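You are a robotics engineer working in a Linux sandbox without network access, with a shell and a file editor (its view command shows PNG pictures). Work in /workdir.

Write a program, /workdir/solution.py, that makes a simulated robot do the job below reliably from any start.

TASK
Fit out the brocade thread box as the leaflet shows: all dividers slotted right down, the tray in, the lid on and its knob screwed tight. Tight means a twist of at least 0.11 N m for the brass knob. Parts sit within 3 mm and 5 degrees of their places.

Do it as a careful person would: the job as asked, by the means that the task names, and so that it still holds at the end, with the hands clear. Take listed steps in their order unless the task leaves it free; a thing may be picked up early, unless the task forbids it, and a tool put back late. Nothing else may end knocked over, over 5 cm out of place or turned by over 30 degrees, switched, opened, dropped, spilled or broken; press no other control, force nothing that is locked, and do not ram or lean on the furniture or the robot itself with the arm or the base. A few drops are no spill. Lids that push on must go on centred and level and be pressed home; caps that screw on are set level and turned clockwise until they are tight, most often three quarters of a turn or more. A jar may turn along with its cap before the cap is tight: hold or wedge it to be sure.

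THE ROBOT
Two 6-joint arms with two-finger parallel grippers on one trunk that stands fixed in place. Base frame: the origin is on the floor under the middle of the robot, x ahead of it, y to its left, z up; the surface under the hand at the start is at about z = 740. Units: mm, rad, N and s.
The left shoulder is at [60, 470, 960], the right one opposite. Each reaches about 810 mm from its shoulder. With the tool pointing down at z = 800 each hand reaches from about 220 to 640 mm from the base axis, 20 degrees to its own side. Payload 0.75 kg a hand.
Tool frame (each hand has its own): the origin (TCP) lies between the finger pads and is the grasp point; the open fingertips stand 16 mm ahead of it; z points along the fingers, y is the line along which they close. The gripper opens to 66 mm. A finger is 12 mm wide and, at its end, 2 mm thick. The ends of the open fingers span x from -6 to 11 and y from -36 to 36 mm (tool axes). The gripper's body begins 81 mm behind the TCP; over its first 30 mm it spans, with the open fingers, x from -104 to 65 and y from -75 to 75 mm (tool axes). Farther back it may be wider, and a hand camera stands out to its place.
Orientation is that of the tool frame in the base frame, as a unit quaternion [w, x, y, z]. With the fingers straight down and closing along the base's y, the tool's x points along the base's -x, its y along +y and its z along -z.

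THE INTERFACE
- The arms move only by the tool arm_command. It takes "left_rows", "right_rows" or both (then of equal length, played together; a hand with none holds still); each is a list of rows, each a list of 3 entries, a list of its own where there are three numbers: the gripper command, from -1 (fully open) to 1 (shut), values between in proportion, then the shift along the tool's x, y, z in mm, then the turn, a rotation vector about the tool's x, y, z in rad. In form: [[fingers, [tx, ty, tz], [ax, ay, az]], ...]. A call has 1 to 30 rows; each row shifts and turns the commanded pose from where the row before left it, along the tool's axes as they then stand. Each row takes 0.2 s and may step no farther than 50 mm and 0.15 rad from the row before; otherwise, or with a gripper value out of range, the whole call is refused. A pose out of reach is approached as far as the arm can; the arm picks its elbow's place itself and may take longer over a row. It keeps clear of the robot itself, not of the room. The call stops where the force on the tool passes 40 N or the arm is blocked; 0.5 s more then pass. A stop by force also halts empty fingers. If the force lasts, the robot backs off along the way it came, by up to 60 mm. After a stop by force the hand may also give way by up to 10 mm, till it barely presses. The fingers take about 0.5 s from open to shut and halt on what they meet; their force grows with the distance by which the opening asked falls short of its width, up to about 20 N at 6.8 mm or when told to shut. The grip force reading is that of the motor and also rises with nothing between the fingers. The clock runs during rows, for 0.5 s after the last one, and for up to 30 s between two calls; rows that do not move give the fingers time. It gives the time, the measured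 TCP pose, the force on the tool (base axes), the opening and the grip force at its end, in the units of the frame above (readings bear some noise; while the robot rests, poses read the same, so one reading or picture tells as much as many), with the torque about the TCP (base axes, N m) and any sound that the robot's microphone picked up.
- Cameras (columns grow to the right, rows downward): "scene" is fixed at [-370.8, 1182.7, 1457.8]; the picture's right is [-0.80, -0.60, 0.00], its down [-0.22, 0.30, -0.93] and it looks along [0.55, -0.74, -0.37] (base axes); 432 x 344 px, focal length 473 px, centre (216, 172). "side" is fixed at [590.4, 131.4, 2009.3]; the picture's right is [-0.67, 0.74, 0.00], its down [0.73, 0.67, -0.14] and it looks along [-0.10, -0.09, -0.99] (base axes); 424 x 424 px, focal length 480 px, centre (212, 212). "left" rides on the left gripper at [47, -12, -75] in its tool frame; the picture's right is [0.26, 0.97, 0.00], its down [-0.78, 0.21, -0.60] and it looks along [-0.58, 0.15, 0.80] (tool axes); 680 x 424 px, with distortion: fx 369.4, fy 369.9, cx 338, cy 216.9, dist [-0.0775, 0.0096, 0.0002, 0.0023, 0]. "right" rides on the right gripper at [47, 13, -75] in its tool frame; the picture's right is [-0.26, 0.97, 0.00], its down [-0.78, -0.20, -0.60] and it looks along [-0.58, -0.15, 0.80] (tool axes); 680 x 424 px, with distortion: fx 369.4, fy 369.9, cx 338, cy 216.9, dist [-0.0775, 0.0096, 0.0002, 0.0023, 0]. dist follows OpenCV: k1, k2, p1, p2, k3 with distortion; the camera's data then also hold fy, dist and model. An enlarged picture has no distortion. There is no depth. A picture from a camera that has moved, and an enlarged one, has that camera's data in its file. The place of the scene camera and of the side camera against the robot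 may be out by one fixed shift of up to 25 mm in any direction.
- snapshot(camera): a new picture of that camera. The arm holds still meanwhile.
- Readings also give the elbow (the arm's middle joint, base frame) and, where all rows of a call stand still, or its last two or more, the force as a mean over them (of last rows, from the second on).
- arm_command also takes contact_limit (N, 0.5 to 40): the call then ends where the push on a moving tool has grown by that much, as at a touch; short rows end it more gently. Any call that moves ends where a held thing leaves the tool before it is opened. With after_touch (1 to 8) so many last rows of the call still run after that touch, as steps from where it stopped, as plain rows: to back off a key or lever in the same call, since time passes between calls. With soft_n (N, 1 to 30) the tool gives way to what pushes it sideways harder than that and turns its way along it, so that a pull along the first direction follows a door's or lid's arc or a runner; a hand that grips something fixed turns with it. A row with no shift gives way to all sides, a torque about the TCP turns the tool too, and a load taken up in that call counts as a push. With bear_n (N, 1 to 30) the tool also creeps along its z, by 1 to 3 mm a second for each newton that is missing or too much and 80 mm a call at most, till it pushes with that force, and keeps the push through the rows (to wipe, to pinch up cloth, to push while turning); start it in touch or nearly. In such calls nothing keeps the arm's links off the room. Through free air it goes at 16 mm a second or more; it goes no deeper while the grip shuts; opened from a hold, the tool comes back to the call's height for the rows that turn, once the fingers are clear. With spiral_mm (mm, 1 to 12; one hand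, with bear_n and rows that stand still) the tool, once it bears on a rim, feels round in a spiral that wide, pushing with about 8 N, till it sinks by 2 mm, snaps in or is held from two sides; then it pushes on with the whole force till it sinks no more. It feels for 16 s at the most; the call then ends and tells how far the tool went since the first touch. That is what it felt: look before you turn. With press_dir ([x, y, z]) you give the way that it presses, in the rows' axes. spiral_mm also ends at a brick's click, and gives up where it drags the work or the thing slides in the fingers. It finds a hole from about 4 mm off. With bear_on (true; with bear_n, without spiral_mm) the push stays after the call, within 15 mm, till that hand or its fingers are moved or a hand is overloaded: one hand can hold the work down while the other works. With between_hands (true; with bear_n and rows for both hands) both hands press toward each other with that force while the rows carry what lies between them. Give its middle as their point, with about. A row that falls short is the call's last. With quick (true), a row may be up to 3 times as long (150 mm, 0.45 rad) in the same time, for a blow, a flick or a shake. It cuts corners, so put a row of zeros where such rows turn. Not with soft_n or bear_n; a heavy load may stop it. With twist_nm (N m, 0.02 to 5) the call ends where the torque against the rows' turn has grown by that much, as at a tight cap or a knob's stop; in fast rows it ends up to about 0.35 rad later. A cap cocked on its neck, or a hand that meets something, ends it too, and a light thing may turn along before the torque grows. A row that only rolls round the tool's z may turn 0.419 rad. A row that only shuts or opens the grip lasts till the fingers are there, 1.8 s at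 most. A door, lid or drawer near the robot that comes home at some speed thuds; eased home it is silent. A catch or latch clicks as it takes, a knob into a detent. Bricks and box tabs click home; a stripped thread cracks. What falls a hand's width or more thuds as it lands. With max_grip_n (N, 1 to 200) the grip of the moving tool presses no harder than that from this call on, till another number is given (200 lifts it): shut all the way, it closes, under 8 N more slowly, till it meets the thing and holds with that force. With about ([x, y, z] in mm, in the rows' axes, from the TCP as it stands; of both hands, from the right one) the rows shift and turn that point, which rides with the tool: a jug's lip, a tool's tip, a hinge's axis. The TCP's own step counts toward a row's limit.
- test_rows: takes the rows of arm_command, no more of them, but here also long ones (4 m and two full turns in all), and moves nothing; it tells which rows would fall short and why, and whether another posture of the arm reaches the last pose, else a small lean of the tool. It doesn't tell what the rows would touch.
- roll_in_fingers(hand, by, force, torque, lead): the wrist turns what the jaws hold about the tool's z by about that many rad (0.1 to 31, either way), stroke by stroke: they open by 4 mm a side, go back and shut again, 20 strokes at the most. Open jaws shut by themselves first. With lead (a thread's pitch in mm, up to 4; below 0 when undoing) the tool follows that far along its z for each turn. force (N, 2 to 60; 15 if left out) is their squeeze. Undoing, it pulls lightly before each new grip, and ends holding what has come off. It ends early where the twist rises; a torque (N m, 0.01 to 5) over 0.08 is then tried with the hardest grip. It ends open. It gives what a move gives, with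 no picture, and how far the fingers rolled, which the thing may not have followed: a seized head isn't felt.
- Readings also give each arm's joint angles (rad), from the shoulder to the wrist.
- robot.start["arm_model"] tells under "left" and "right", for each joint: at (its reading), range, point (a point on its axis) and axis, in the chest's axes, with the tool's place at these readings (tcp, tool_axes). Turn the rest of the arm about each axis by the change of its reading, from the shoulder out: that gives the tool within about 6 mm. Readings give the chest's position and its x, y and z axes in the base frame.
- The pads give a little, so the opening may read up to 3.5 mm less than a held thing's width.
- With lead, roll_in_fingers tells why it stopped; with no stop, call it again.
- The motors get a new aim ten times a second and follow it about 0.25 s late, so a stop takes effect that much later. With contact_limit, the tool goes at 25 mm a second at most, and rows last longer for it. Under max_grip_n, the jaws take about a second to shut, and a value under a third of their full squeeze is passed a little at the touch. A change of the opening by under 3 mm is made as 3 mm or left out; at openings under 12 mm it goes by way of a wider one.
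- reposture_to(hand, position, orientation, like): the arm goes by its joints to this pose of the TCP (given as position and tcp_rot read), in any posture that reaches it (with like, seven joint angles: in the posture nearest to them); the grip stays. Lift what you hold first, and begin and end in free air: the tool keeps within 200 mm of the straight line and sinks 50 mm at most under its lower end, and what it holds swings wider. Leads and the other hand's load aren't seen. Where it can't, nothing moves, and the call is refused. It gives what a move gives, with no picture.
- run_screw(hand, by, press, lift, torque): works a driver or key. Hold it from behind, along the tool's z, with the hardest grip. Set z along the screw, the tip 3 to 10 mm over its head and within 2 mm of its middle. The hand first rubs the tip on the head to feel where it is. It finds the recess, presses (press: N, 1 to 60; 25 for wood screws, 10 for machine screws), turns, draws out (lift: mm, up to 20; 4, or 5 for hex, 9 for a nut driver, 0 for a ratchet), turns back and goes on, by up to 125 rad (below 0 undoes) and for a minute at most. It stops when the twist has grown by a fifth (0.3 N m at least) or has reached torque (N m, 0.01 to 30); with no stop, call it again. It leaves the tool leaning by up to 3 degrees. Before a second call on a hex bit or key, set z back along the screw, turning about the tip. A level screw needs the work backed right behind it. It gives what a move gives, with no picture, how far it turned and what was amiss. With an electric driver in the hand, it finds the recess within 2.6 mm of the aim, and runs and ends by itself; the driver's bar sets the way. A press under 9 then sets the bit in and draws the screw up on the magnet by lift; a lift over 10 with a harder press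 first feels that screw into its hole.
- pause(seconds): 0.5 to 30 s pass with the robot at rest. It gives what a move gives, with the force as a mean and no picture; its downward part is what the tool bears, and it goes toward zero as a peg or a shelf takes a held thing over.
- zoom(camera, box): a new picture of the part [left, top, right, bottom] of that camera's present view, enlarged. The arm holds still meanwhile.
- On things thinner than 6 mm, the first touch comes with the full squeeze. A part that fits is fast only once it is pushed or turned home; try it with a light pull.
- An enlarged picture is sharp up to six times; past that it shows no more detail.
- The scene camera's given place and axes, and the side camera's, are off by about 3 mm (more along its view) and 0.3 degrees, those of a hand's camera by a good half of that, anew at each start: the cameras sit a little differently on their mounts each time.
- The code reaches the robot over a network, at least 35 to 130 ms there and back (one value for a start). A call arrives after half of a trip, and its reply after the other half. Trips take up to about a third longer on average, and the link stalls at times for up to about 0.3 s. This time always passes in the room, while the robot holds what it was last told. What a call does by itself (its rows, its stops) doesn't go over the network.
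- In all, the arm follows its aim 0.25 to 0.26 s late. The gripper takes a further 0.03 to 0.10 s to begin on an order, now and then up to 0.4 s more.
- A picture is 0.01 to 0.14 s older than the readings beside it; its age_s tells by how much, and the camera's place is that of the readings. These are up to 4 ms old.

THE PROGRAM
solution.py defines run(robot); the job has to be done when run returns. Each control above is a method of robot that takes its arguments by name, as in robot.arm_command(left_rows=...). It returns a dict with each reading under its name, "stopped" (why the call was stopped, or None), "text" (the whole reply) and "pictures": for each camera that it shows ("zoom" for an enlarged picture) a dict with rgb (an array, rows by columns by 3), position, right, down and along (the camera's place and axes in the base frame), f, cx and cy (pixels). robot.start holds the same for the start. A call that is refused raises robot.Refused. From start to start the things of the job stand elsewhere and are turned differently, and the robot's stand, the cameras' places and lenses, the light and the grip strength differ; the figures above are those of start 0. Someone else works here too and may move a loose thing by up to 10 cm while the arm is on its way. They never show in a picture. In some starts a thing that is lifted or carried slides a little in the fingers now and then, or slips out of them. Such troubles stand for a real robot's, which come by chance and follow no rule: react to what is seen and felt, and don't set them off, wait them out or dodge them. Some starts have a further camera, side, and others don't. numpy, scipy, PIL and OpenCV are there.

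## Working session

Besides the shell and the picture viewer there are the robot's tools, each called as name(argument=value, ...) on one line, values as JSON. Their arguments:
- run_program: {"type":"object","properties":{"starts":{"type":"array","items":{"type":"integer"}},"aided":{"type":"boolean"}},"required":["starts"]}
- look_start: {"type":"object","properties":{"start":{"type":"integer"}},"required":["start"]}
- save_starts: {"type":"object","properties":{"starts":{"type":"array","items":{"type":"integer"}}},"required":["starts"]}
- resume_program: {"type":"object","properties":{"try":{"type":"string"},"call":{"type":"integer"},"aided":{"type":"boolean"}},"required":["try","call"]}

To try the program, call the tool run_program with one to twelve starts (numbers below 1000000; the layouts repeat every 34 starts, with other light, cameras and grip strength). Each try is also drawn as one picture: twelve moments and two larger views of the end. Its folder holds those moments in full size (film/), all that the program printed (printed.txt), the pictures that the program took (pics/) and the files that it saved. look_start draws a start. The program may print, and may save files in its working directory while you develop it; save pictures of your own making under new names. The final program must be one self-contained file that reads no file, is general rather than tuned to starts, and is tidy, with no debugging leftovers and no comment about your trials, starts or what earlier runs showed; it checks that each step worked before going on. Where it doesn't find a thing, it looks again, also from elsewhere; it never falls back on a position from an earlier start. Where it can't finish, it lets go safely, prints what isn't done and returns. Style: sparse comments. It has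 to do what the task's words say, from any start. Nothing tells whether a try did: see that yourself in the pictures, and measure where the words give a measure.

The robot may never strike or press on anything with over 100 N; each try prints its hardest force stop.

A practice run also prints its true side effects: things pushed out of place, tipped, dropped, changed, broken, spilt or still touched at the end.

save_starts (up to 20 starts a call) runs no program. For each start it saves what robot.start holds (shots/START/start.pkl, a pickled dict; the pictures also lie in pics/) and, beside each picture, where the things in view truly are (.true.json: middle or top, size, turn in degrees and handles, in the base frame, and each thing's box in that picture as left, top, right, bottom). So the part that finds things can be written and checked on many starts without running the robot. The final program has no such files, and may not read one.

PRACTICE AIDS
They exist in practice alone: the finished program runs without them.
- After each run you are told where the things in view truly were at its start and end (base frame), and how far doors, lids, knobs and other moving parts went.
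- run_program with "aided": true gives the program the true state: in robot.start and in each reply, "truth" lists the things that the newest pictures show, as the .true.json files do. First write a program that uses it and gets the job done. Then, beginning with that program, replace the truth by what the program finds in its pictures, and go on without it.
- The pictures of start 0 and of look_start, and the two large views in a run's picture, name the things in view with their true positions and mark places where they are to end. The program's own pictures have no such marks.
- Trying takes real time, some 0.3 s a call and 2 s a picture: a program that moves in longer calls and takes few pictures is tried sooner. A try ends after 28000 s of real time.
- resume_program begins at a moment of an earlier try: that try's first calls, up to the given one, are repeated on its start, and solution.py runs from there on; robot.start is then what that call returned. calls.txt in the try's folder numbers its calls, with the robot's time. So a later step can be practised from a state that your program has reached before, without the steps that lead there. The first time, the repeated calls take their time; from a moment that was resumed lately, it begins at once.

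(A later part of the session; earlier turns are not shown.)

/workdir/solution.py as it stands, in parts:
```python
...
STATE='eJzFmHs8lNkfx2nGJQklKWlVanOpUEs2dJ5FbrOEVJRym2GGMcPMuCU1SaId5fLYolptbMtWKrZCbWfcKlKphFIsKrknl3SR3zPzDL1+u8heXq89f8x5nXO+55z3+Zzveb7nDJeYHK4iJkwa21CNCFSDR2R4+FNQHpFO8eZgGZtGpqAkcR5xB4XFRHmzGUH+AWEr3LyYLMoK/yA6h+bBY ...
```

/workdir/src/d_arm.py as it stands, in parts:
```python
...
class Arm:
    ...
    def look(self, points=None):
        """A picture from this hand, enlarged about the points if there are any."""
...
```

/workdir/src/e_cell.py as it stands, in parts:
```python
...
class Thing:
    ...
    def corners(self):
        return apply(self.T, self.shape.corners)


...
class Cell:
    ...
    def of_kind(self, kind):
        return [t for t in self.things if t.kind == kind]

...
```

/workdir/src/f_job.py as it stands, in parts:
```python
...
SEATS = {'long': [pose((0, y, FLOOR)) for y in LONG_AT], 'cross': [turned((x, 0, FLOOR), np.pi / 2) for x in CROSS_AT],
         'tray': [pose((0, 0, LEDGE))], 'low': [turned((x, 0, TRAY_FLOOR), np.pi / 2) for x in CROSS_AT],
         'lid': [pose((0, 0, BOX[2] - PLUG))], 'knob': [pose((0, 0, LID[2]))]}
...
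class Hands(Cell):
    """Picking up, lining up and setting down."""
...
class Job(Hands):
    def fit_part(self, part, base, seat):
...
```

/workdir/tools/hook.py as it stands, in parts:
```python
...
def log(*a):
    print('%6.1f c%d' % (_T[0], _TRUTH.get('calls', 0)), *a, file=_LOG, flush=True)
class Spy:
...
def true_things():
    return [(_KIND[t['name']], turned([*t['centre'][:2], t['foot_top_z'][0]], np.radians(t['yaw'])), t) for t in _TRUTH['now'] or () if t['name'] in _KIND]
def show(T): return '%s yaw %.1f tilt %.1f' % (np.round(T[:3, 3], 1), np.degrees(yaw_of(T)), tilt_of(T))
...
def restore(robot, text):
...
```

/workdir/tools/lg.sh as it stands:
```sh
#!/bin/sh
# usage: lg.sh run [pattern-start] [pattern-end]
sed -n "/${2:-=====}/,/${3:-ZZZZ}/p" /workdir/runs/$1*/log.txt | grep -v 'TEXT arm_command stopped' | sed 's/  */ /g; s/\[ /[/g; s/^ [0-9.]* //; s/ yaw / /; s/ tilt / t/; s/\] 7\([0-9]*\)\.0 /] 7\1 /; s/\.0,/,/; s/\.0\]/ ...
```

```bash
cd /workdir; cat src/e_cell.py src/f_job.py
```

```text
# ---------------------------------------------------------------- the work cell

BOARD_TOP = 746.
LID_REST, TIPS = 12., 16.


class Thing:
    """A part and its pose, which is kept against whatever carries it: an arm, another thing or nothing."""

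    def __init__(self, kind, T):
        self.kind, self.shape, self.carrier, self.rel = kind, SHAPES[kind], None, T
        self.resting = True

    @property
    def T(self):
        return self.rel if self.carrier is None else self.carrier.T @ self.rel

    @property
    def p(self):
        return self.T[:3, 3]

    def put(self, T):
        self.rel = T if self.carrier is None else inv(self.carrier.T) @ T

    def attach(self, carrier):
        T, self.carrier = self.T, carrier
        self.put(T)

    def corners(self):
        return apply(self.T, self.shape.corners)


def level(T, height=0.):
    """T set upright about the point at that height."""
    return turned(apply(T, (0, 0, height)) - height * UP, yaw_of(T))


def doubt(view, T, mm, deg):
    """The covariance of a pose T that comes from not knowing the camera's."""
    return carried(spread(mm, deg), inv(view.T) @ T)


def calibrate(arms, sightings, box):
    """Finds the arms' errors from sightings (arm, joints, box in the camera's frame, covariance) of the standing box."""
    n = len(ERRORS)
    weights = [np.linalg.cholesky(np.linalg.inv(cov + carried(spread(.35, .07), Z))).T for _, _, Z, cov in sightings]

    def misses(x):
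        B = turned(x[-4:-1], x[-1])
        errors = {arm: x[i * n:i * n + n] * ERRORS for i, arm in enumerate(arms)}
        return np.array([W @ offset(arm.camera(q, errors[arm]) @ Z, B) for (arm, q, Z, _), W in zip(sightings, weights)])

    x = np.concatenate([arm.errors / ERRORS for arm in arms] + [box[:3, 3], [yaw_of(box)]])
    x = least_squares(lambda x: np.r_[misses(x).ravel(), x[:-4], (x[-2] - BOARD_TOP) / 2], x, loss='soft_l1', f_scale=2.,
                      max_nfev=12).x
    for i, arm in enumerate(arms):
        arm.errors = x[i * n:i * n + n] * ERRORS
    return turned(x[-4:-1], x[-1]), np.linalg.norm(misses(x), axis=1)


class Cell:
    """The two arms and what they know of the things on the board."""

    def __init__(self, robot):
        self.robot = robot
        self.left, self.right = self.arms = [Arm(robot, name) for name in HANDS]
        self.things = []

    def other(self, arm):
        return self.right if arm is self.left else self.left

    def of_kind(self, kind):
        return [t for t in self.things if t.kind == kind]

    def park(self, arm):
        arm.travel(pose(arm.shoulder + [230, -40 * arm.side, 90], pointing(0)))

    def measure(self, arm, view, thing, own=(2., 1.5), camera=(1.5, .4), tries=2):
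        """Fits a thing that lies about where it is thought to. own is a covariance, or mm and degrees along the board."""
        if np.ndim(own) == 1:
            own = spread([own[0], own[0], .4], [.15, .15, own[1]])
        hiding = [(t.shape.blocks, t.T) for t in self.things if t is not thing] + [(GRIPPER, self.other(arm).T)]
        return fit([view], thing.shape, thing.T, own + doubt(view, thing.T, *camera), hiding, tries)

    def calibration_views(self, arm, box):
        target, way = box.p + 50 * UP, arm.bearing(box.p)
        for turn, elevation, distance, roll in ((0, 50, 360, 0), (-28, 42, 380, 25), (0, 36, 300, -40), (0, 66, 290, 55),
                                                (30, 52, 320, 0), (10, 68, 380, -50), (-10, 48, 470, 45), (0, 58, 240, -10)):
            for flatter in (0, 8, 16, 24):
                T = arm.viewpoint(target, way + np.radians(turn), np.radians(elevation - flatter), distance, np.radians(roll))
                if T[2, 3] > BOARD_TOP + 150 and arm.stretch(T) < REACH - 10 and arm.joints(T) is not None:
                    yield T
                    break

    def calibrate(self, box):
        """Looks at the box from several postures of each arm and works out the arms' errors."""
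        for _ in range(3):
            sightings = []
            for arm in self.arms:
                for T in list(self.calibration_views(arm, box)):
                    arm.travel(T)
                    arm.pause(.6)
                    view = arm.look()
                    seen = sum(s[0] is arm for s in sightings)
                    found = self.measure(arm, view, box, camera=(4., 1.2) if seen > 1 else (8., 3.), tries=4)
                    if found.good(.66, 120):
                        sightings.append((arm, view.q, inv(view.T) @ found.T, found.cov))
                        if seen < 2:
                            box.put(calibrate(self.arms, sightings, box.T)[0])
                self.park(arm)
            if all(sum(s[0] is arm for s in sightings) >= 5 for arm in self.arms):
                T, misses = calibrate(self.arms, sightings, box.T)
                box.put(T)
                self.floor = T[2, 3]
                if np.sort(misses)[-2] < 6:
                    return
            self.find_again(box)
        raise Trouble('the cameras could not be matched to the arms')


# ---------------------------------------------------------------- handling

CARRY = BOARD_TOP + BOX[2] + 80
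IN_HAND, STEADY = spread([2., 1., 2.], [1., 3., 1.]), spread([.8, .5, .8], [.5, 1.5, .4])
# For each part: the height of what is pinched, how deep the fingers take it, and its width between them.
HOLDS = {'long': (40., 30., CARD), 'cross': (40., 30., CARD), 'low': (22., 12., CARD), 'tray': (SPINE_TOP, 18., CARD),
         'lid': (LID[2] + STUD, 9., 6.), 'knob': (KNOB[1], 12., KNOB[0])}
# For each divider: the height in its base at which it enters its slots, and how askew it passes the box's rim.
ENTRIES = {'long': (LEDGE - .5, 14.), 'cross': (FLOOR + 19.5, 17.), 'low': (TRAY_FLOOR + 13.5, 0.)}
SEATS = {'long': [pose((0, y, FLOOR)) for y in LONG_AT], 'cross': [turned((x, 0, FLOOR), np.pi / 2) for x in CROSS_AT],
         'tray': [pose((0, 0, LEDGE))], 'low': [turned((x, 0, TRAY_FLOOR), np.pi / 2) for x in CROSS_AT],
         'lid': [pose((0, 0, BOX[2] - PLUG))], 'knob': [pose((0, 0, LID[2]))]}


def pinch(point, yaw, lean, middle=3.):
    """The tool's pose with the middle of its fingertips at that point; lean is in degrees."""
    return pose(point, pointing(yaw, np.radians(lean))) @ pose((-middle, 0, -TIPS))


def about(point, turn):
    return pose(point, rot(turn)) @ pose(-np.asarray(point, float))


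def holds(kind):
    """Ways to pinch a part, in its own frame, and what each costs."""
    top, depth, _ = HOLDS[kind]
    turns = 24 if kind in ('lid', 'knob') else 2
    grasps, costs = [], []
    for yaw, lean in product(np.arange(turns) * 2 * np.pi / turns, [0] if kind == 'knob' else range(0, 37, 3)):
        a = np.radians(lean)
        point = rot([0, 0, yaw]) @ [depth / 2 * np.tan(a), 0, top - depth + 6 * np.sin(a)]
        grasps.append(pinch(point, yaw, lean, 0. if kind == 'knob' else 3.))
        costs.append((lean - (0 if kind == 'knob' else 9)) ** 2 / 25)
    return np.array(grasps), np.array(costs)


def clashes(T, width, points, margin=4.):
    """Whether a hand at T, open that wide, would meet any of the points."""
    blocks = GRIPPER + [[[-margin, -margin - width / 2, -margin], [margin, margin + width / 2, 0]]]
    P = apply(inv(T), points)[:, None]
    return ((P > blocks[:, 0]) & (P < blocks[:, 1])).all(2).any()


class Hands(Cell):
    """Picking up, lining up and setting down."""

    def watch(self, eye, height=80., lower=0.):
        """Brings the idle hand's camera to where it sees the box and what is held over it."""
        target = self.box.p + height * UP
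        for azimuth, elevation in ((52, 42), (62, 42), (42, 42), (72, 45), (62, 34), (52, 52)):
            T = eye.viewpoint(target, -eye.side * np.radians(azimuth), np.radians(elevation - lower), 400)
            if eye.joints(T) is not None:
                eye.travel(T)
                self.watched = False
                return eye.glide(T)
        raise Trouble('there is no place to watch the box from')

    def rise(self, arm, z=CARRY):
        T = arm.tool(arm.goal)
        if T[2, 3] < z:
            arm.glide(arm.drawn_in(raised(T, z - T[2, 3])), 25, 0, 0)

    def choose(self, part, seats, arms=None):
        """The cheapest (cost, arm, grasp, seat) for taking a part to one of these poses."""
        grasps, costs = holds(part.kind)
        options = []
        for arm, (i, seat) in product(arms or self.arms, enumerate(seats)):
            lift = BOARD_TOP + BOX[2] + 14 - min(seat[2, 3], BOARD_TOP + BOX[2])
            total = costs + arm.strain(part.T @ grasps, 30) + arm.strain(seat @ grasps, lift)
            options += [(cost, arm, grasp, i) for cost, grasp in zip(total, grasps) if np.isfinite(cost)]
        for cost, arm, grasp, i in sorted(options, key=lambda o: o[0]):
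            if arm.can(*[arm.drawn_in(raised(T @ grasp, z)) for T in (part.T, seats[i]) for z in (0, 130)]):
                return cost, arm, grasp, i
        raise Trouble(f'the {part.kind} is out of reach')

    def check(self, arm, part, own):
        """Measures a part from where the hand is."""
        arm.pause(.6)
        view = arm.look(part.corners())
        found = self.measure(arm, view, part, own if part.resting else spread(own[0], 2 * own[1]), (.8, .15))
        if not found.good(.45, 12):
            raise Lost(f'the {part.kind} is not where it was')
        if part.resting:
            top = apply(found.T, HOLDS[part.kind][0] * UP)
            z = self.floor + (LID_REST if part.kind == 'lid' else 0)
            found.T = turned(view.on_plane(view.project(top), z + HOLDS[part.kind][0])[0] * [1, 1, 0] + z * UP, yaw_of(found.T))
        part.put(found.T)

    def take(self, arm, part, grasp):
        _, depth, width = HOLDS[part.kind]
        way = yaw_of(part.T @ grasp) + np.pi
        if part.kind in DIVIDERS:
            way += np.sign(wrap(arm.bearing(part.p) - way)) * np.radians(50)
        elif part.kind != 'tray':
            way = arm.bearing(part.p)
        arm.travel(arm.drawn_in(arm.viewpoint(part.p + 15 * UP, way, np.radians(55), 330 if part.kind in ('tray', 'lid') else 270)))
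        self.check(arm, part, (4., 2.))
        arm.travel(arm.drawn_in(raised(part.T @ grasp, depth + 40)))
        self.check(arm, part, (2., .7) if part.kind == 'lid' else (.7, .3))
        T = part.T @ grasp
        arm.grip(width + 14)
        if not (arm.settle(raised(T, depth + 5)) and arm.settle(T, 6, (1.5, 1.5, 1.5, 1, 1, 1), 4)):
            raise Lost(f'something is in the way over the {part.kind}')
        log('at grasp', showd(offset(T, arm.T)))  #dev
        found = self.measure(arm, arm.look(), part, (1., .5), (1., .3))
        if found.shown > 25 and found.score < .3:
            raise Lost(f'the {part.kind} has moved')
        arm.grip(0)
        log('shut', arm.opening, showd(offset(T, arm.T)), arm.force)  #dev
        if not self.holds(arm, part):
            raise Lost(f'the fingers missed the {part.kind}')
        # The fingers draw the part to the middle between them.
        part.attach(arm)
        part.rel = pose((0, -apply(part.rel, (0, 0, HOLDS[part.kind][0] - depth / 2))[1], 0)) @ part.rel
        part.resting = False
        arm.glide(raised(T, 20), 4, rest=4)
        log('lift', arm.opening, showd(offset(raised(T, 20), arm.T)), arm.force)  #dev
        self.rise(arm)

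    def holds(self, arm, part):
        return -2 < arm.opening - HOLDS[part.kind][2] < 2

    def let_go(self, arm, part, base, seat):
        arm.grip(HOLDS[part.kind][2] + 11)
        part.carrier, part.rel = base, seat

    def leave(self, arm):
        arm.glide(arm.drawn_in(raised(arm.tool(arm.goal), 45), 0), 12, 0, 0)
        arm.width = OPEN
        self.rise(arm)

    def sight(self, eye, base, part, own=IN_HAND):
        view = eye.look(np.vstack([self.box.corners(), (part or base).corners()]))
        found = self.measure(eye, view, self.box, (2.5, 1.5), (.3, .08) if self.watched else (1., .3))
        if found.good(.55, 40):
            self.box.put(found.T)
            self.watched = True
        if base is not self.box:
            found = self.measure(eye, view, base, (.7, .3), (.1, .03))
            if found.good(.5, 60):
                base.put(found.T)
        if part is None:
            return found
        if part.carrier in self.arms:
            own = carried(own, pose((0, 0, -10)) @ part.rel)
        found = self.measure(eye, view, part, own, (.3, .1))
        if found.good(.45, 25):
            part.put(found.T)
        return found

    def bring(self, part, T, pace=5., within=(1., 1., 2., .6, .6, .4), tries=2):
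        """Settles the hand so that the part in it is at T."""
        return part.carrier.settle(T @ inv(part.rel), pace, within, tries, T)

    def slot_in(self, arm, card, base, seat):
        """Lines a divider up at the mouths of its slots and lets it slide down them."""
        eye = self.other(arm)
        entry, skew = ENTRIES[card.kind]
        skew *= np.sign(wrap(arm.bearing(base.p) - yaw_of(base.T @ seat @ inv(card.rel)) - np.pi))
        rim = self.box.p[2] + BOX[2] - base.p[2]

        def at(z, yaw=0.):
            return base.T @ raised(seat, z - seat[2, 3]) @ turned((0, 0, 0), np.radians(yaw))

        def tell(s):  #dev
            log(s, showd(offset(base.T @ seat, card.T)), arm.force, arm.opening)  #dev
        arm.travel(arm.drawn_in(at(rim + 50, skew) @ inv(card.rel)))
        self.bring(card, at(rim + 12, skew), 10, (2, 2, 3, 1, 1, 1))
        self.sight(eye, base, card)
        tell('hover')  #dev
        if skew:
            self.bring(card, at(rim + 4, skew), tries=1)
            self.bring(card, at(LEDGE + 6, skew))
            tell('ledge')  #dev
            self.bring(card, at(LEDGE + 6), 8, tries=1)
            self.sight(eye, base, card, STEADY)
            tell('square seen')  #dev
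        self.bring(card, at(entry + 4), within=(1, .8, 2, 1, 1, .4))
        self.bring(card, at(entry), within=(1, .7, 1.8, 1, 1, .4), tries=6)
        tell('in')  #dev
        held, (top, depth, _) = card.rel, HOLDS[card.kind]
        over = at(min(entry, seat[2, 3] + depth + 5) if card.kind == 'long' else seat[2, 3] + depth + 5)
        self.let_go(arm, card, base, seat)
        for _ in range(4):
            if card.kind != 'long' or _:
                arm.settle(over @ inv(held), 5, (2, .7, 1.8, 1, 1, .4), 4, over)
            arm.grip(0)
            log('feel', arm.opening, showd(offset(over, arm.T @ held)))  #dev
            if arm.opening < 1:
                break
            arm.glide(raised(over, -4) @ inv(held), 2, rest=4)
            arm.grip(CARD + 11)
        self.leave(arm)
        self.sight(eye, base, card, spread([1, 1, 4], [1, 1, 2]))
        tell('left')  #dev

    def lower_in(self, arm, part, seat, dip):
        """Sets the tray or the lid into the box: one corner first, then level along each of the two walls there."""
        eye, box = self.other(arm), self.box
        half = TRAY[:2] / 2
        signs = np.sign(apply(inv(box.T), arm.shoulder)[:2])
        corner = seat[:3, :3].T @ np.r_[signs * half, 0]
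        tilt = np.array([-signs[1] / half[1], signs[0] / half[0], 0]) * (dip + 6) / 2

        def at(z, gaps, shares):
            place = np.r_[signs * (BOX[:2] / 2 - WALL - gaps), z]
            return box.T @ pose(place, rot(tilt * np.r_[shares, 0]) @ seat[:3, :3]) @ pose(-corner)

        def tell(s):  #dev
            log(s, showd(offset(box.T @ seat, part.T)), arm.force, arm.opening)  #dev
        # The dark lid shows its edges only well clear of the dark box.
        high = arm.drawn_in(at(BOX[2] + (100 if part.kind == 'lid' else 40), 1, (0, 0)) @ inv(part.rel))
        arm.travel(high)
        arm.settle(high, tries=1)
        self.sight(eye, box, part)
        tell('hover')  #dev
        self.bring(part, at(BOX[2] + 6, 5, (1, 1)), 8)
        self.sight(eye, box, part if part.kind == 'tray' else None, STEADY)
        tell('tilted')  #dev
        low = BOX[2] - dip
        self.bring(part, at(low, 5, (1, 1)), 4, (1.2, 1.2, 1.5, .6, .6, .3), 5)
        tell('dipped')  #dev
        for gaps, shares in (((5, -1), (1, 1)), ((5, -3), (0, 1)), ((-1, -2.5), (0, 1)), ((-3, -2.5), (0, 0))):
            self.bring(part, at(low, np.array(gaps), shares), 1.5, (1.5, 1.5, 2, 1, 1, 1))
            tell(f'stage {gaps} {shares}')  #dev
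        if part.kind == 'tray':
            self.sight(eye, box, part)
            tell('level seen')  #dev
            self.bring(part, box.T @ raised(seat, 4), 4, tries=1)
            tell('down')  #dev
        self.let_go(arm, part, box, seat)
        self.leave(arm)
        if part.kind == 'lid':
            self.park(arm)
            for eye in self.arms:
                self.watch(eye, 50, 18)
                self.sight(eye, box, part, spread([1, 1, 3], [1.5, 1.5, .5]))
                tell('left')  #dev
                log('corners', apply(part.rel, part.shape.corners[1::2])[:, 2] - BOX[2] - 4)  #dev
                part.rel = seat
            return
        self.sight(eye, box, part, spread([1, 1, 4], [1, 1, 1]))
        tell('left')  #dev

    def screw_on(self, arm, knob, seat):
        eye, lid = self.other(arm), self.lid

        def tell(s):  #dev
            log(s, showd(offset(lid.T @ seat, knob.T)), arm.force, arm.opening, [(t['centre'], t['foot_top_z'], t['yaw'], t['tilt']) for k, _, t in true_things() if k in ('knob', 'lid')])  #dev
        arm.travel(arm.drawn_in(lid.T @ raised(seat, 50) @ inv(knob.rel)))
        self.bring(knob, lid.T @ raised(seat, STUD + 20), 8)
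        for th in (lid, knob):  #dev
            eye.look(th.corners())  #dev
        tell('hover')  #dev
        self.bring(knob, lid.T @ raised(seat, STUD + 4), within=(.6, .6, 2, .6, .6, 2), tries=6)
        eye.look(knob.corners())  #dev
        tell('over')  #dev
        checkpoint(self, 'over')  #dev

    def wall_hold(self, to):
        """The best arm and hold on a wall for sliding the box to that pose, with its cost."""
        way = unit(offset(self.box.T, to)[:3])
        options = []
        for yaw in np.arange(4) * np.pi / 2:
            along, out = rot([0, 0, yaw]).T[:2]
            for side, shift, lean in product((1, -1), (0, -20, -40), (10, 22, 34)):
                point = side * out * (BOX - WALL) / 2 + shift * along + (BOX[2] - 18) * UP
                grasp = pinch(point, yaw, lean)
                for arm in self.arms:
                    if max(arm.stretch(raised(T @ grasp, 30)) for T in (self.box.T, to)) < REACH - 4:
                        options.append((abs(np.cross(point, way)[2]) + lean / 2, arm, grasp))
        return min(options, key=lambda o: o[0], default=None)

    def slide_box(self, to):
        box = self.box
        _, arm, grasp = self.wall_hold(to)
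        T = box.T @ grasp
        arm.travel(arm.drawn_in(raised(T, 90)), arm.drawn_in(raised(T, 45)))
        arm.grip(22)
        arm.settle(raised(T, 26))
        arm.glide(T, 8, rest=4)
        arm.grip(0)
        log('wall', arm.opening, show(arm.T))
        box.attach(arm)
        arm.glide(raised(to @ grasp, -2), 10)
        box.attach(None)
        box.put(level(box.T))
        log('slid', show(box.T), arm.force)
        arm.grip(22)
        self.leave(arm)
        self.park(arm)


class Job(Hands):
    def fit_part(self, part, base, seat):
        turns = 12 if part.kind == 'knob' else 2
        seats = [seat @ turned((0, 0, 0), 2 * np.pi * i / turns) for i in range(turns)]
        cost, arm, grasp, i = self.choose(part, [base.T @ s for s in seats])
        log('=====', part.kind, arm.name, 'cost %.1f' % cost, 'lean %.0f' % (180 - tilt_of(grasp)))  #dev
        self.watch(self.other(arm))
        try:
            self.take(arm, part, grasp)
        except Lost as e:
            log(e)
            arm.grip(HOLDS[part.kind][2] + 14)
            self.leave(arm)
            self.find_again(part)
            return self.fit_part(part, base, seat)
        if part.kind in DIVIDERS:
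            self.slot_in(arm, part, base, seats[i])
        elif part.kind == 'knob':
            self.screw_on(arm, part, seats[i])
        else:
            self.lower_in(arm, part, seats[i], 9. if part.kind == 'tray' else 6.)
```

```bash
cd /workdir; cat mk.sh tools/hook.py begin.py exp.py exp4.py tools/dev.py tools/mont.py
```

```text
#!/bin/sh
# usage: mk.sh [expfile] [statefile]
cd /workdir; cat src/[a-g]_*.py tools/hook.py begin.py ${1:-exp.py} > solution.py
[ -n "$2" ] && echo "STATE='$(cat $2)'" >> solution.py
python3 -m py_compile solution.py


# ======== development hooks (never in the final program)
import pickle as _pk, time as _time, traceback as _tb
np.set_printoptions(precision=2, suppress=True, linewidth=200)
_LOG = open('log.txt', 'w'); _N = [0]; _TRUTH = {}; _T = [0.]
_KIND = {'low divider': 'low', 'cross divider': 'cross', 'long divider': 'long', 'lift-out tray': 'tray',
         'brocade thread box': 'box', 'brocade lid': 'lid', 'brass knob': 'knob'}
def log(*a):
    print('%6.1f c%d' % (_T[0], _TRUTH.get('calls', 0)), *a, file=_LOG, flush=True)
class Spy:
    def __init__(s, robot):
        s._r = robot; s.start = robot.start; s.Refused = robot.Refused; _TRUTH['now'] = robot.start.get('truth')
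    def __getattr__(s, n):
        f = getattr(s._r, n)
        def call(**k):
            r = f(**k); _TRUTH['calls'] = _TRUTH.get('calls', 0) + 1; _TRUTH['reply'] = r
            _T[0] = r.get('t', _T[0])
            if r.get('truth'): _TRUTH['now'] = r['truth']
            if r.get('pictures'): _TRUTH['pic'] = next(iter(r['pictures'].values()))
            if r.get('stopped'): log('STOPPED', n, r['stopped'])
            extra = [l for l in r['text'].split('\n') if not l.startswith(('t:', 'left', 'right', 'chest', 'arm_command stops so far', 'stops so far', 'stopped in')) and l.strip()]
            if extra and n not in ('snapshot', 'zoom'): log('TEXT', n, ' | '.join(extra)[:400])
            return r
        return call
def true_things():
    return [(_KIND[t['name']], turned([*t['centre'][:2], t['foot_top_z'][0]], np.radians(t['yaw'])), t) for t in _TRUTH['now'] or () if t['name'] in _KIND]
def show(T): return '%s yaw %.1f tilt %.1f' % (np.round(T[:3, 3], 1), np.degrees(yaw_of(T)), tilt_of(T))
def showd(d): return '%s %s' % (np.round(d[:3], 1), np.round(np.degrees(d[3:]), 1))
_view = Arm.view
def _v(self, reply):
    v = _view(self, reply); _N[0] += 1; v.n = _N[0]; v.canvas = v.rgb[:, :, ::-1].astype(np.uint8).copy()
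    pic = dict(_TRUTH['pic']); pic['rgb'] = cv2.imencode('.png', np.asarray(pic['rgb']))[1]
    _pk.dump(dict(pic=pic, T=v.T, q=v.q, hand=self.name, opening=self.opening, truth=reply.get('truth')), open('v%03d.pkl' % v.n, 'wb'))
    cv2.imwrite('v%03d.jpg' % v.n, v.canvas)
    return v
Arm.view = _v
_fit = fit
def fit(views, shape, T0, cov, others=(), tries=2):
    f = _fit(views, shape, T0, cov, others, tries); v = views[0]
    if hasattr(v, 'n'):
        kind = ([k for k in SHAPES if SHAPES[k] is shape] + ['?'])[0]
        tt = [(np.linalg.norm(T[:3, 3] - f.T[:3, 3]), t) for k, T, t in true_things() if k == kind]
        t = min(tt, key=lambda x: x[0])[1] if tt else None
        log('  fit v%03d %s %.2f/%d/%d' % (v.n, kind, f.score, f.count, f.shown), show(f.T), 'step', showd(offset(T0, f.T)),
            'true %s %s %s %s' % (t['centre'][:2], t['foot_top_z'][0], t['yaw'], t['tilt']) if t else '')
        for p in Edges(v, shape, f.T, others).uv:
            cv2.circle(v.canvas, tuple(np.rint(p * 16).astype(int)), 12, (0, 255, 255) if f.score > .5 else (0, 0, 255), -1, cv2.LINE_AA, 4)
        cv2.imwrite('v%03d.jpg' % v.n, v.canvas)
    return f
_cal = calibrate
def calibrate(arms, sightings, box):
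    B, m = _cal(arms, sightings, box)
    if len(sightings) > 9:
        log('calib', show(B), m.round(1))
        for a in arms: log('  ', a.name, np.degrees(a.errors[:10]), a.errors[10:13], np.degrees(a.errors[13:]))
    return B, m
_rows = Arm.rows; _JL = []
def _r(self, rows, **o):
    r = _rows(self, rows, **o)
    _JL.append((self.name, self.solve(self.aim, self.q), self.q, self.chain(self.q)[1], r[self.name + '_force'], r[self.name + '_ft_torque'], r['stopped'], len(rows)))
    _pk.dump(_JL, open('joints.pkl', 'wb'))
    return r
Arm.rows = _r

def checkpoint(c, name=''):
    import base64, zlib
    idx = lambda o: None if o is None else ('arm', c.arms.index(o)) if o in c.arms else ('thing', c.things.index(o))
    arms = [{k: v for k, v in a.__dict__.items() if k not in ('robot', 'lens')} for a in c.arms]
    lens = [{k: v for k, v in a.lens.__dict__.items() if k in ('h', 'w', 'f', 'c', 'dist', 'T')} for a in c.arms]
    things = [({k: v for k, v in t.__dict__.items() if k not in ('shape', 'carrier')}, idx(t.carrier)) for t in c.things]
    rest = {k: (('ref', idx(v)) if isinstance(v, (Thing, Arm)) else v) for k, v in c.__dict__.items() if k not in ('robot', 'arms', 'things')}
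    n = _TRUTH.get('calls', 0)
    open('state%04d.b64' % n, 'w').write(base64.b64encode(zlib.compress(_pk.dumps((arms, lens, things, rest, n, _N[0])))).decode())
    log('CHECKPOINT', n, name)
def restore(robot, text):
    import base64, zlib
    arms, lens, things, rest, n, v = _pk.loads(zlib.decompress(base64.b64decode(text)))
    _TRUTH['calls'] = n; _N[0] = v
    c = Job.__new__(Job); c.robot = robot; c.arms = []
    for d, l in zip(arms, lens):
        a = Arm.__new__(Arm); a.__dict__.update(d); a.robot = robot; a.lens = View.__new__(View); a.lens.__dict__.update(l); c.arms.append(a)
    c.things = [Thing(d['kind'], d['rel']) for d, _ in things]
    get = lambda i: None if i is None else (c.arms if i[0] == 'arm' else c.things)[i[1]]
    for t, (d, i) in zip(c.things, things): t.__dict__.update(d); t.carrier = get(i)
    for k, v in rest.items(): setattr(c, k, get(v[1]) if isinstance(v, tuple) and v[:1] == ('ref',) else v)
    return c
def begin(robot):
    c=Job(robot); L,R=c.arms
    seen={}
    def note():
        for k,T,t in true_things(): seen[(k,round(T[0,3]),round(T[1,3]))]=T
    note()
    c.park(L)
    for arm,aims in ((R,((560,10),(430,-130),(540,-290))),(L,((520,-10),(520,270)))):
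        views=[]
        for x,y in aims:
            p=np.array([x,y,746.]); arm.travel(arm.viewpoint(p,arm.bearing(p),np.radians(60),520)); arm.pause(.6); views.append(arm.look()); note()
        arm.find_mount(views)
        c.park(arm)
    c.things=[Thing(k[0],T) for k,T in seen.items() if k[0] in SHAPES]
    c.box=box=c.of_kind('box')[0]; T0=box.T
    c.calibrate(box)
    for t in c.things:
        if t is not box: t.put(level(box.T@inv(T0)@t.T))
    return c
def _again(self,part):
    for a in self.arms: self.rise(a); self.park(a)
    arm=self.right if part.p[1]<100 else self.left
    arm.travel(arm.viewpoint(part.p,arm.bearing(part.p),np.radians(60),480)); arm.pause(.6); arm.look()
    T=[T for k,T,t in true_things() if k==part.kind][0]; part.put(pose((-1,-4,0))@T)
Job.find_again=_again
def run(robot):
    c=restore(Spy(robot),STATE); L,R=c.arms; box=c.box; c.floor=745.3
    tray=c.of_kind('tray')[0]; c.lid=lid=c.of_kind('lid')[0]
    for kind in ('tray','low','lid','knob'):
        if c.of_kind(kind)[0].carrier: continue
        checkpoint(c,kind)
        parts=sorted(c.of_kind(kind),key=lambda t:t.p[0])
        base={'low':tray,'knob':lid}.get(kind,box)
        seats=sorted(SEATS[kind],key=lambda s:-np.linalg.norm((base.T@s)[:3,3]-R.shoulder))
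        for part,seat in zip(parts,seats): c.fit_part(part,base,seat)
def run(robot):
    robot=Spy(robot); c=restore(robot,STATE); L,R=c.arms; lid=c.lid; knob=c.of_kind('knob')[0]; arm=knob.carrier
    def tell(s,r=None):
        R.look(knob.corners())
        log(s, show(arm.T), arm.force, arm.opening, r and r['left_ft_torque'], [(t['centre'], t['foot_top_z'], t['yaw'], t['tilt']) for k, _, t in true_things() if k in ('knob', 'lid')])
    tell('start')
    arm.settle(pose((-2.5,1,0))@arm.tool(arm.goal),5,(.6,.6,2,1,1,1),5); tell('shifted')
    r=arm.rows([np.zeros(6)]*10,bear_n=4); tell('bear',r)
    for i in range(4):
        r=robot.roll_in_fingers(hand=arm.name,by=6.3 if i<2 else 20,lead=1.,torque=.15); arm.read(r); tell('roll',r)
        print(r['text'])
import sys,glob,pickle,os,time,json
sys.path.append("/workdir")
for f in sorted(glob.glob('/workdir/src/[a-f]_*.py')): exec(compile(open(f).read(),f,'exec'))
np.set_printoptions(precision=2,suppress=True,linewidth=200)
def draw(view,items,sc=1):
    im=cv2.resize(view.rgb[:,:,::-1].astype(np.uint8),None,fx=sc,fy=sc,interpolation=cv2.INTER_CUBIC)
    for it in items:
        e=Edges(view,it[0],it[1],it[3] if len(it)>3 else ())
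        for p in e.uv: cv2.circle(im,tuple(np.rint(((p+.5)*sc-.5)*16).astype(int)),14,it[2],-1,cv2.LINE_AA,4)
    return im
def sheet(ims,cols,out='/tmp/m.png',sc=1):
    ims=[cv2.resize(i,None,fx=sc,fy=sc,interpolation=cv2.INTER_AREA) if sc!=1 else i for i in ims]
    h=max(i.shape[0] for i in ims); w=max(i.shape[1] for i in ims)
    ims=[np.pad(i,((0,h-i.shape[0]),(0,w-i.shape[1]),(0,0))) for i in ims]
    while len(ims)%cols: ims.append(np.zeros_like(ims[0]))
    cv2.imwrite(out,np.vstack([np.hstack(ims[r:r+cols]) for r in range(0,len(ims),cols)]))
def grid(r,step):
    a=np.arange(-r,r+.1,step); return np.array([(x,y,0) for x in a for y in a])
def camcov(view,T,mm,deg):
    # covariance of T (own axes) from a camera that is off by mm and deg
    M=inv(T)@view.T; p=M[:3,3]; A=np.eye(6); A[:3,3:]=np.cross(p,np.eye(3)).T
    return A@spread(mm,deg)@A.T
def residuals(view,shape,T,others=(),gate=2.5):
    e=Edges(view,shape,T,others); strength,slope=e.profiles(7); top,frac=peaks(slope); where=np.arange(-7,8)+frac
    merit=top*strength*np.exp(-.5*(where/gate)**2); k=merit.argmax(1); r=np.arange(len(k))
    return e,where[r,k],merit[r,k]
def geomfit(items,make,params,iters=4):
    # items: [view,T,others]; make(dict)->shape with same point count
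    names=list(params); n=len(names)
    for it in range(iters):
        S=make(params); dP=[]
        for k in names:
            q=dict(params); q[k]+=1e-3; dP.append((make(q).points-S.points)*1e3)
        H=np.eye(n)*.05; b=np.zeros(n); keep=[]; rs=[]
        for v,T,o in items:
            e,m,w=residuals(v,S,T,o,2.5 if it<2 else 1.3)
            idx=[np.abs(S.points-p).sum(1).argmin() for p in e.points]
            G=np.stack([(e.J[:,:3]*d[idx]).sum(1) for d in dP],1); w=w*e.weights
            A=(e.J.T*w)@e.J+np.linalg.inv(spread(5,2)); C=(e.J.T*w)@G; Ai=np.linalg.inv(A); g=e.J.T@(w*m)
            H+=(G.T*w)@G-C.T@Ai@C; b+=G.T@(w*m)-C.T@Ai@g; keep.append((Ai,C,g)); rs.append(np.sqrt((w*m*m).sum()/w.sum()))
        x=np.linalg.solve(H,b)
        for i,(Ai,C,g) in enumerate(keep): items[i][1]=nudge(items[i][1],Ai@(g-C@x))
        for k,d in zip(names,x): params[k]+=d
        print({k:round(float(v),2) for k,v in params.items()},'rms',np.mean(rs).round(2))
    print('sd',np.sqrt(np.diag(np.linalg.inv(H))))
def loadv(f):
    d=pickle.load(open(f,'rb')); p=dict(d['pic']); p['rgb']=cv2.imdecode(p['rgb'],1); v=View(p); v.read_T=v.T; v.T=d['T']; v.q=d['q']; v.hand=d['hand']; v.truth=d['truth']; v.hide_fingers(d['hand'],d['opening']); return v
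KIND={'low divider':'low','cross divider':'cross','long divider':'long','lift-out tray':'tray','brocade thread box':'box','brocade lid':'lid','brass knob':'knob'}
def Tof(t): return turned([*t['centre'][:2],t['foot_top_z'][0]],np.radians(t['yaw']))
import sys,cv2,numpy as np
out=sys.argv[1]; cols=int(sys.argv[2]); sc=float(sys.argv[3]); fs=sys.argv[4:]
ims=[]
for f in fs:
    im=cv2.imread(f)
    im=cv2.resize(im,None,fx=sc,fy=sc,interpolation=cv2.INTER_AREA if sc<1 else cv2.INTER_CUBIC)
    cv2.putText(im,f.split('/')[-1][:-4],(2,12),0,0.45,(0,255,255),1)
    ims.append(im)
h=max(i.shape[0] for i in ims); w=max(i.shape[1] for i in ims)
ims=[np.pad(i,((0,h-i.shape[0]),(0,w-i.shape[1]),(0,0))) for i in ims]
while len(ims)%cols: ims.append(np.zeros_like(ims[0]))
cv2.imwrite(out,np.vstack([np.hstack(ims[r:r+cols]) for r in range(0,len(ims),cols)]))
```

```bash
cd /workdir; cat > exp5.py <<'EOF'
def run(robot):
    c=restore(Spy(robot),STATE); L,R=c.arms; box=c.box; c.floor=745.3
    lid=c.lid=c.of_kind('lid')[0]
    _b=Hands.bring
    def b(self,part,T,*a,**k):
        r=_b(self,part,T,*a,**k); L.look(np.vstack([box.corners(),part.corners()]))
        log('   TRUE',r,[(t['centre'],t['foot_top_z'],t['yaw'],t['tilt']) for k,_,t in true_things() if k in ('box','lid')],'mine',show(part.T))
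        return r
    Hands.bring=b
    c.fit_part(lid,box,SEATS['lid'][0])
EOF
./mk.sh exp5.py runs/025_start28/state0401.b64; rm -f /tmp/m.png; python3 tools/mont.py /tmp/m.png 2 1 runs/025_start28/v07[2345].jpg
```

```text
(no output)
```

View /tmp/m.png

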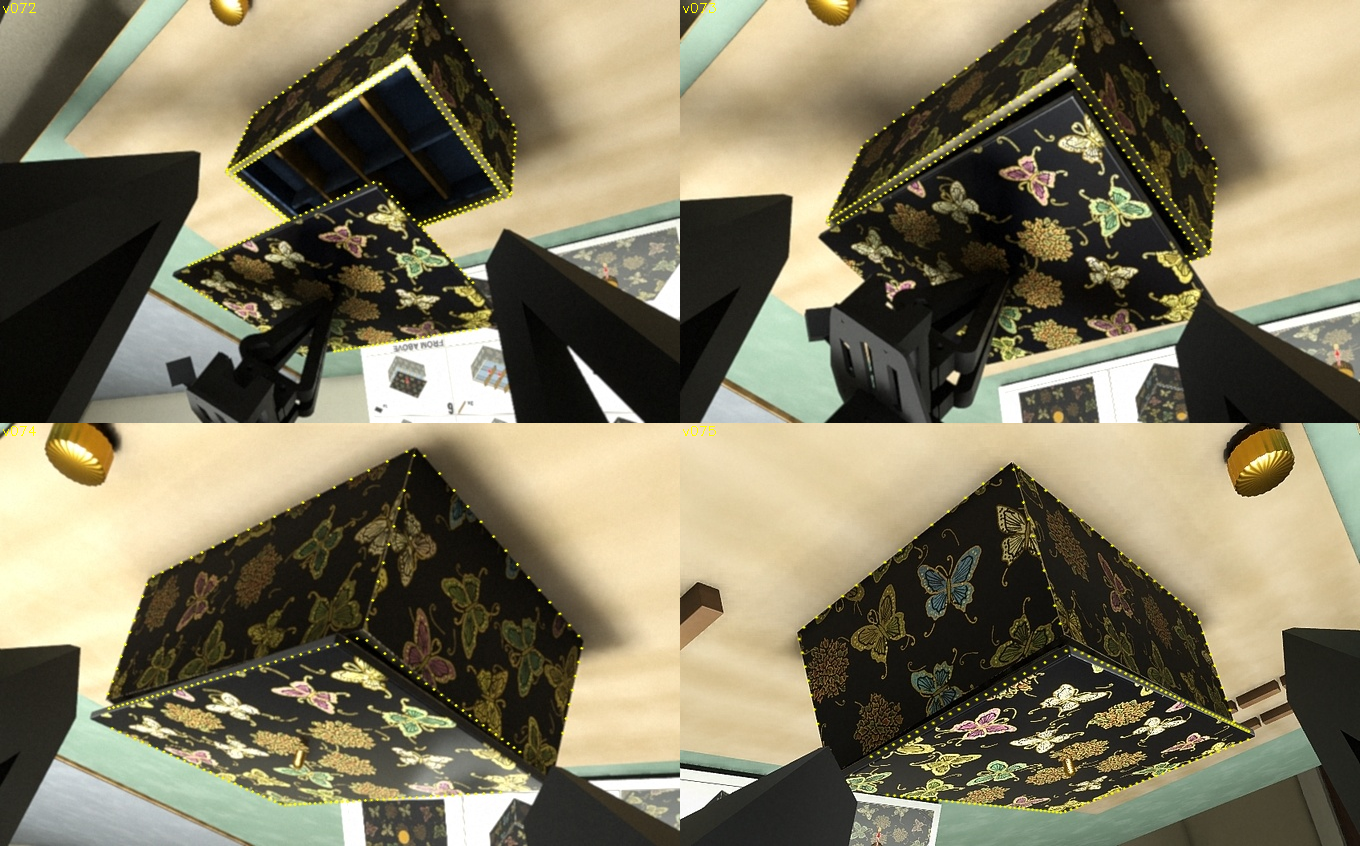

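resume_program(try="025_start28", call=401, aided=true)

```text
start 28: the program ran to its end; ended at 902 s after 46 calls; force stops 0; side effects: none; picture: runs/026_start28/film.png
truly, at the start (base frame, mm): low divider middle [315.0, 350.0, 757.0], turned -90.0 degrees; cross divider middle [355.0, 350.0, 766.0], turned -90.0 degrees; low divider middle [395.0, 350.0, 757.0], turned -90.0 degrees; cross divider middle [435.0, 350.0, 766.0], turned -90.0 degrees; long divider middle [475.0, 350.0, 766.0], turned -90.0 degrees; low divider middle [515.0, 350.0, 757.0], turned -90.0 degrees; cross divider middle [555.0, 350.0, 766.0], turned -90.0 degrees; long divider middle [595.0, 350.0, 766.0], turned -90.0 degrees; lift-out tray middle [365.0, -170.0, 759.0], turned -87.0 degrees; brocade lid middle [545.0, -170.0, 768.0], turned -92.0 degrees; brass knob middle [286.0, 6.0, 755.0], turned -95.0 degrees; brocade thread box middle [475.0, 90.0, 785.0], turned -90.0 degrees; cartonnage board middle [455.0, 90.0, 749.0], turned -90.0 degrees
truly, at the end (base frame, mm): cross divider middle [433.0, 78.0, 770.0], turned 1.0 degrees; low divider middle [433.0, 31.0, 805.0], turned 1.0 degrees; cross divider middle [434.0, 31.0, 770.0], turned 1.0 degrees; long divider middle [456.0, 31.0, 770.0], turned -89.0 degrees; low divider middle [434.0, -15.0, 805.0], turned 1.0 degrees; cross divider middle [435.0, -16.0, 770.0], turned 1.0 degrees; long divider middle [412.0, 31.0, 770.0], turned -89.0 degrees; lift-out tray middle [433.0, 32.0, 803.0], turned -89.0 degrees; brocade lid middle [430.0, 31.0, 831.0], turned -88.0 degrees; brass knob middle [287.0, 6.0, 755.0], turned -95.0 degrees; cartonnage board middle [456.0, 90.0, 749.0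], turned -90.0 degrees; brocade thread box middle [434.0, 31.0, 785.0], turned -89.0 degrees
```

```bash
cd /workdir; sh tools/lg.sh 026 | grep -v 'settle' | cut -c1-230; grep TRUE runs/026*/log.txt | cut -c1-250; ls runs/026_start28/*.jpg
```

```text
c401 ===== lid right cost 6.7 lean 18
c406 fit v069 lid 0.66/89/122 [539.2 -181.4 760.2] -91.8 t0.4 step [4.5 -0.5 2.8] [0.4 0.1 1.3] true [546, -172] 758 -91.0 0
c409 fit v070 lid 0.76/55/65 [541.4 -179.6 758.1] -91.7 t0.0 step [-0.8 0.5 0.8] [0. 0. 0.1] true [546, -172] 758 -91.0 0
c414 at grasp [-0.8 1. -0.7] [-0.1 -0.2 -0.3]
c415 fit v071 lid 0.00/0/0 [541.7 -179.4 757.3] -91.7 t0.0 step [0. 0. 0.] [0. 0. 0.] true [546, -172] 758 -91.0 0
c416 shut 4.9 [-1. 0.2 -0.8] [0. -0.3 -0.2] [-1.4 -0.5 0.4]
c417 lift 4.9 [4.6 0.6 4.8] [-0. 0.8 -0.3] [1. 1.2 -2.7]
c421 fit v072 box 0.89/248/256 [433.6 27.5 744.5] -90.3 t0.1 step [-1.5 0.2 -0.2] [0.1 0.3 -0. ] true [435, 32] 746 -89.0 0
c421 fit v072 lid 0.82/75/98 [438.6 23. 925.6] -90.8 t1.2 step [-0. 0.3 0.3] [0.5 0.9 0.2] true [439, 28] 924.0 -90.0 1
c421 hover [4.1 5.2 109.1] [1.1 0.1 -0.5] [0. 1.1 -1. ] 4.9
c424 TRUE True [([437, 34.0, 850], [828.0, 873.0], -89.0, 6), ([435.0, 32.0, 785.0], [746.0, 824.0], -89.0, 0)] mine [436.9 29.4 839.6] -90.2 t6.4
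c425 fit v074 box 0.86/190/193 [433.4 27.7 744.6] -90.4 t0.2 step [-0.2 -0.2 0.1] [0. 0.1 -0.1] true [435, 32] 746 -89.0 0
c425 tilted [-1.9 3.7 23.1] [5.2 3.4 -0. ] [2.5 3.4 -1.1] 4.9
c428 TRUE True [([437, 35.0, 840], [821.0, 859.0], -90.0, 4), ([435.0, 32.0, 785.0], [746.0, 824.0], -89.0, 0)] mine [437.1 31. 829.2] -90.3 t6.6
c428 dipped [-3.5 3.8 12.6] [5.2 3.7 -0.1] [-2.5 -4. -1.7] 4.9
c430 TRUE True [([431, 35.0, 839], [822.0, 857.0], -89.0, 4), ([434.0, 32.0, 785.0], [746.0, 824.0], -89.0, 0)] mine [431.9 31.3 828.6] -90.4 t6.7
c430 stage (5, -1) (1, 1) [-3.8 -1.4 12. ] [5.4 3.6 -0.2] [-0.7 -1. -1.7] 4.9
c432 TRUE True [([429, 37.0, 835], [819.0, 850.0], -88.0, 3), ([434.0, 32.0, 785.0], [746.0, 824.0], -89.0, 0)] mine [428.2 32.6 823.8] -90.3 t4.2
c432 stage (5, -3) (0, 1) [-5.1 -5.1 7.3] [0.1 4. 0. ] [-0.9 -1.5 -1.8] 4.9
c434 TRUE True [([430, 30.0, 835], [820.0, 850.0], -88.0, 3), ([434.0, 31.0, 785.0], [746.0, 824.0], -89.0, 0)] mine [429.4 25.9 823.8] -90.4 t3.9
c434 stage (-1, -2.5) (0, 1) [1.7 -3.9 7.2] [0. 3.8 -0. ] [0.2 -0.5 -2.5] 4.9
c437 TRUE True [([431, 30.0, 831], [818.0, 845.0], -88.0, 3), ([434.0, 31.0, 785.0], [746.0, 824.0], -89.0, 0)] mine [431. 25.5 820.1] -90.6 t1.0
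c437 stage (-3, -2.5) (0, 0) [2. -2.2 3.5] [0.4 0.8 -0.3] [2.8 2.2 -0.2] 4.9
c444 fit v080 box 0.95/60/61 [432.9 27.4 743.4] -90.4 t0.2 step [0.3 -0.4 -1.1] [-0.2 0. -0. ] true [434, 31] 746 -89.0 0
c444 fit v080 lid 0.56/54/123 [432.1 26.2 817.9] -90.8 t3.1 step [0.9 -0.9 2.5] [-3. -0.5 -0.4] true [430, 31] 818.0 -88.0 3
c444 left [0.9 -0.9 2.5] [-3. -0.5 -0.4] [2.6 0.2 1.6] 65.4
c444 corners [5.28 -2.25 7.23 -0.3 ]
c447 fit v081 box 0.89/66/67 [433.3 25.1 744.5] -90.1 t0.1 step [2.3 0.3 1.1] [0.1 -0.1 0.3] true [434, 31] 746 -89.0 0
c447 fit v081 lid 0.56/72/126 [432.7 25.8 819.1] -89.3 t3.2 step [-0.9 -0.6 2.6] [-3.2 -0. 0.8] true [430, 31] 818.0 -88.0 3
c447 left [-0.9 -0.6 2.6] [-3.2 -0. 0.8] [1.6 0.9 -1.2] 65.4
c447 corners [6.63 -1.48 6.62 -1.49]
 855.4 c424    TRUE True [([437.0, 34.0, 850.0], [828.0, 873.0], -89.0, 6), ([435.0, 32.0, 785.0], [746.0, 824.0], -89.0, 0)] mine [436.9  29.4 839.6] yaw -90.2 tilt 6.4
 861.2 c428    TRUE True [([437.0, 35.0, 840.0], [821.0, 859.0], -90.0, 4), ([435.0, 32.0, 785.0], [746.0, 824.0], -89.0, 0)] mine [437.1  31.  829.2] yaw -90.3 tilt 6.6
 864.4 c430    TRUE True [([431.0, 35.0, 839.0], [822.0, 857.0], -89.0, 4), ([434.0, 32.0, 785.0], [746.0, 824.0], -89.0, 0)] mine [431.9  31.3 828.6] yaw -90.4 tilt 6.7
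 869.5 c432    TRUE True [([429.0, 37.0, 835.0], [819.0, 850.0], -88.0, 3), ([434.0, 32.0, 785.0], [746.0, 824.0], -89.0, 0)] mine [428.2  32.6 823.8] yaw -90.3 tilt 4.2
 873.0 c434    TRUE True [([430.0, 30.0, 835.0], [820.0, 850.0], -88.0, 3), ([434.0, 31.0, 785.0], [746.0, 824.0], -89.0, 0)] mine [429.4  25.9 823.8] yaw -90.4 tilt 3.9
 879.8 c437    TRUE True [([431.0, 30.0, 831.0], [818.0, 845.0], -88.0, 3), ([434.0, 31.0, 785.0], [746.0, 824.0], -89.0, 0)] mine [431.   25.5 820.1] yaw -90.6 tilt 1.0
runs/026_start28/v069.jpg
runs/026_start28/v070.jpg
runs/026_start28/v071.jpg
runs/026_start28/v072.jpg
runs/026_start28/v073.jpg
runs/026_start28/v074.jpg
runs/026_start28/v075.jpg
runs/026_start28/v076.jpg
runs/026_start28/v077.jpg
runs/026_start28/v078.jpg
runs/026_start28/v079.jpg
runs/026_start28/v080.jpg
runs/026_start28/v081.jpg
```

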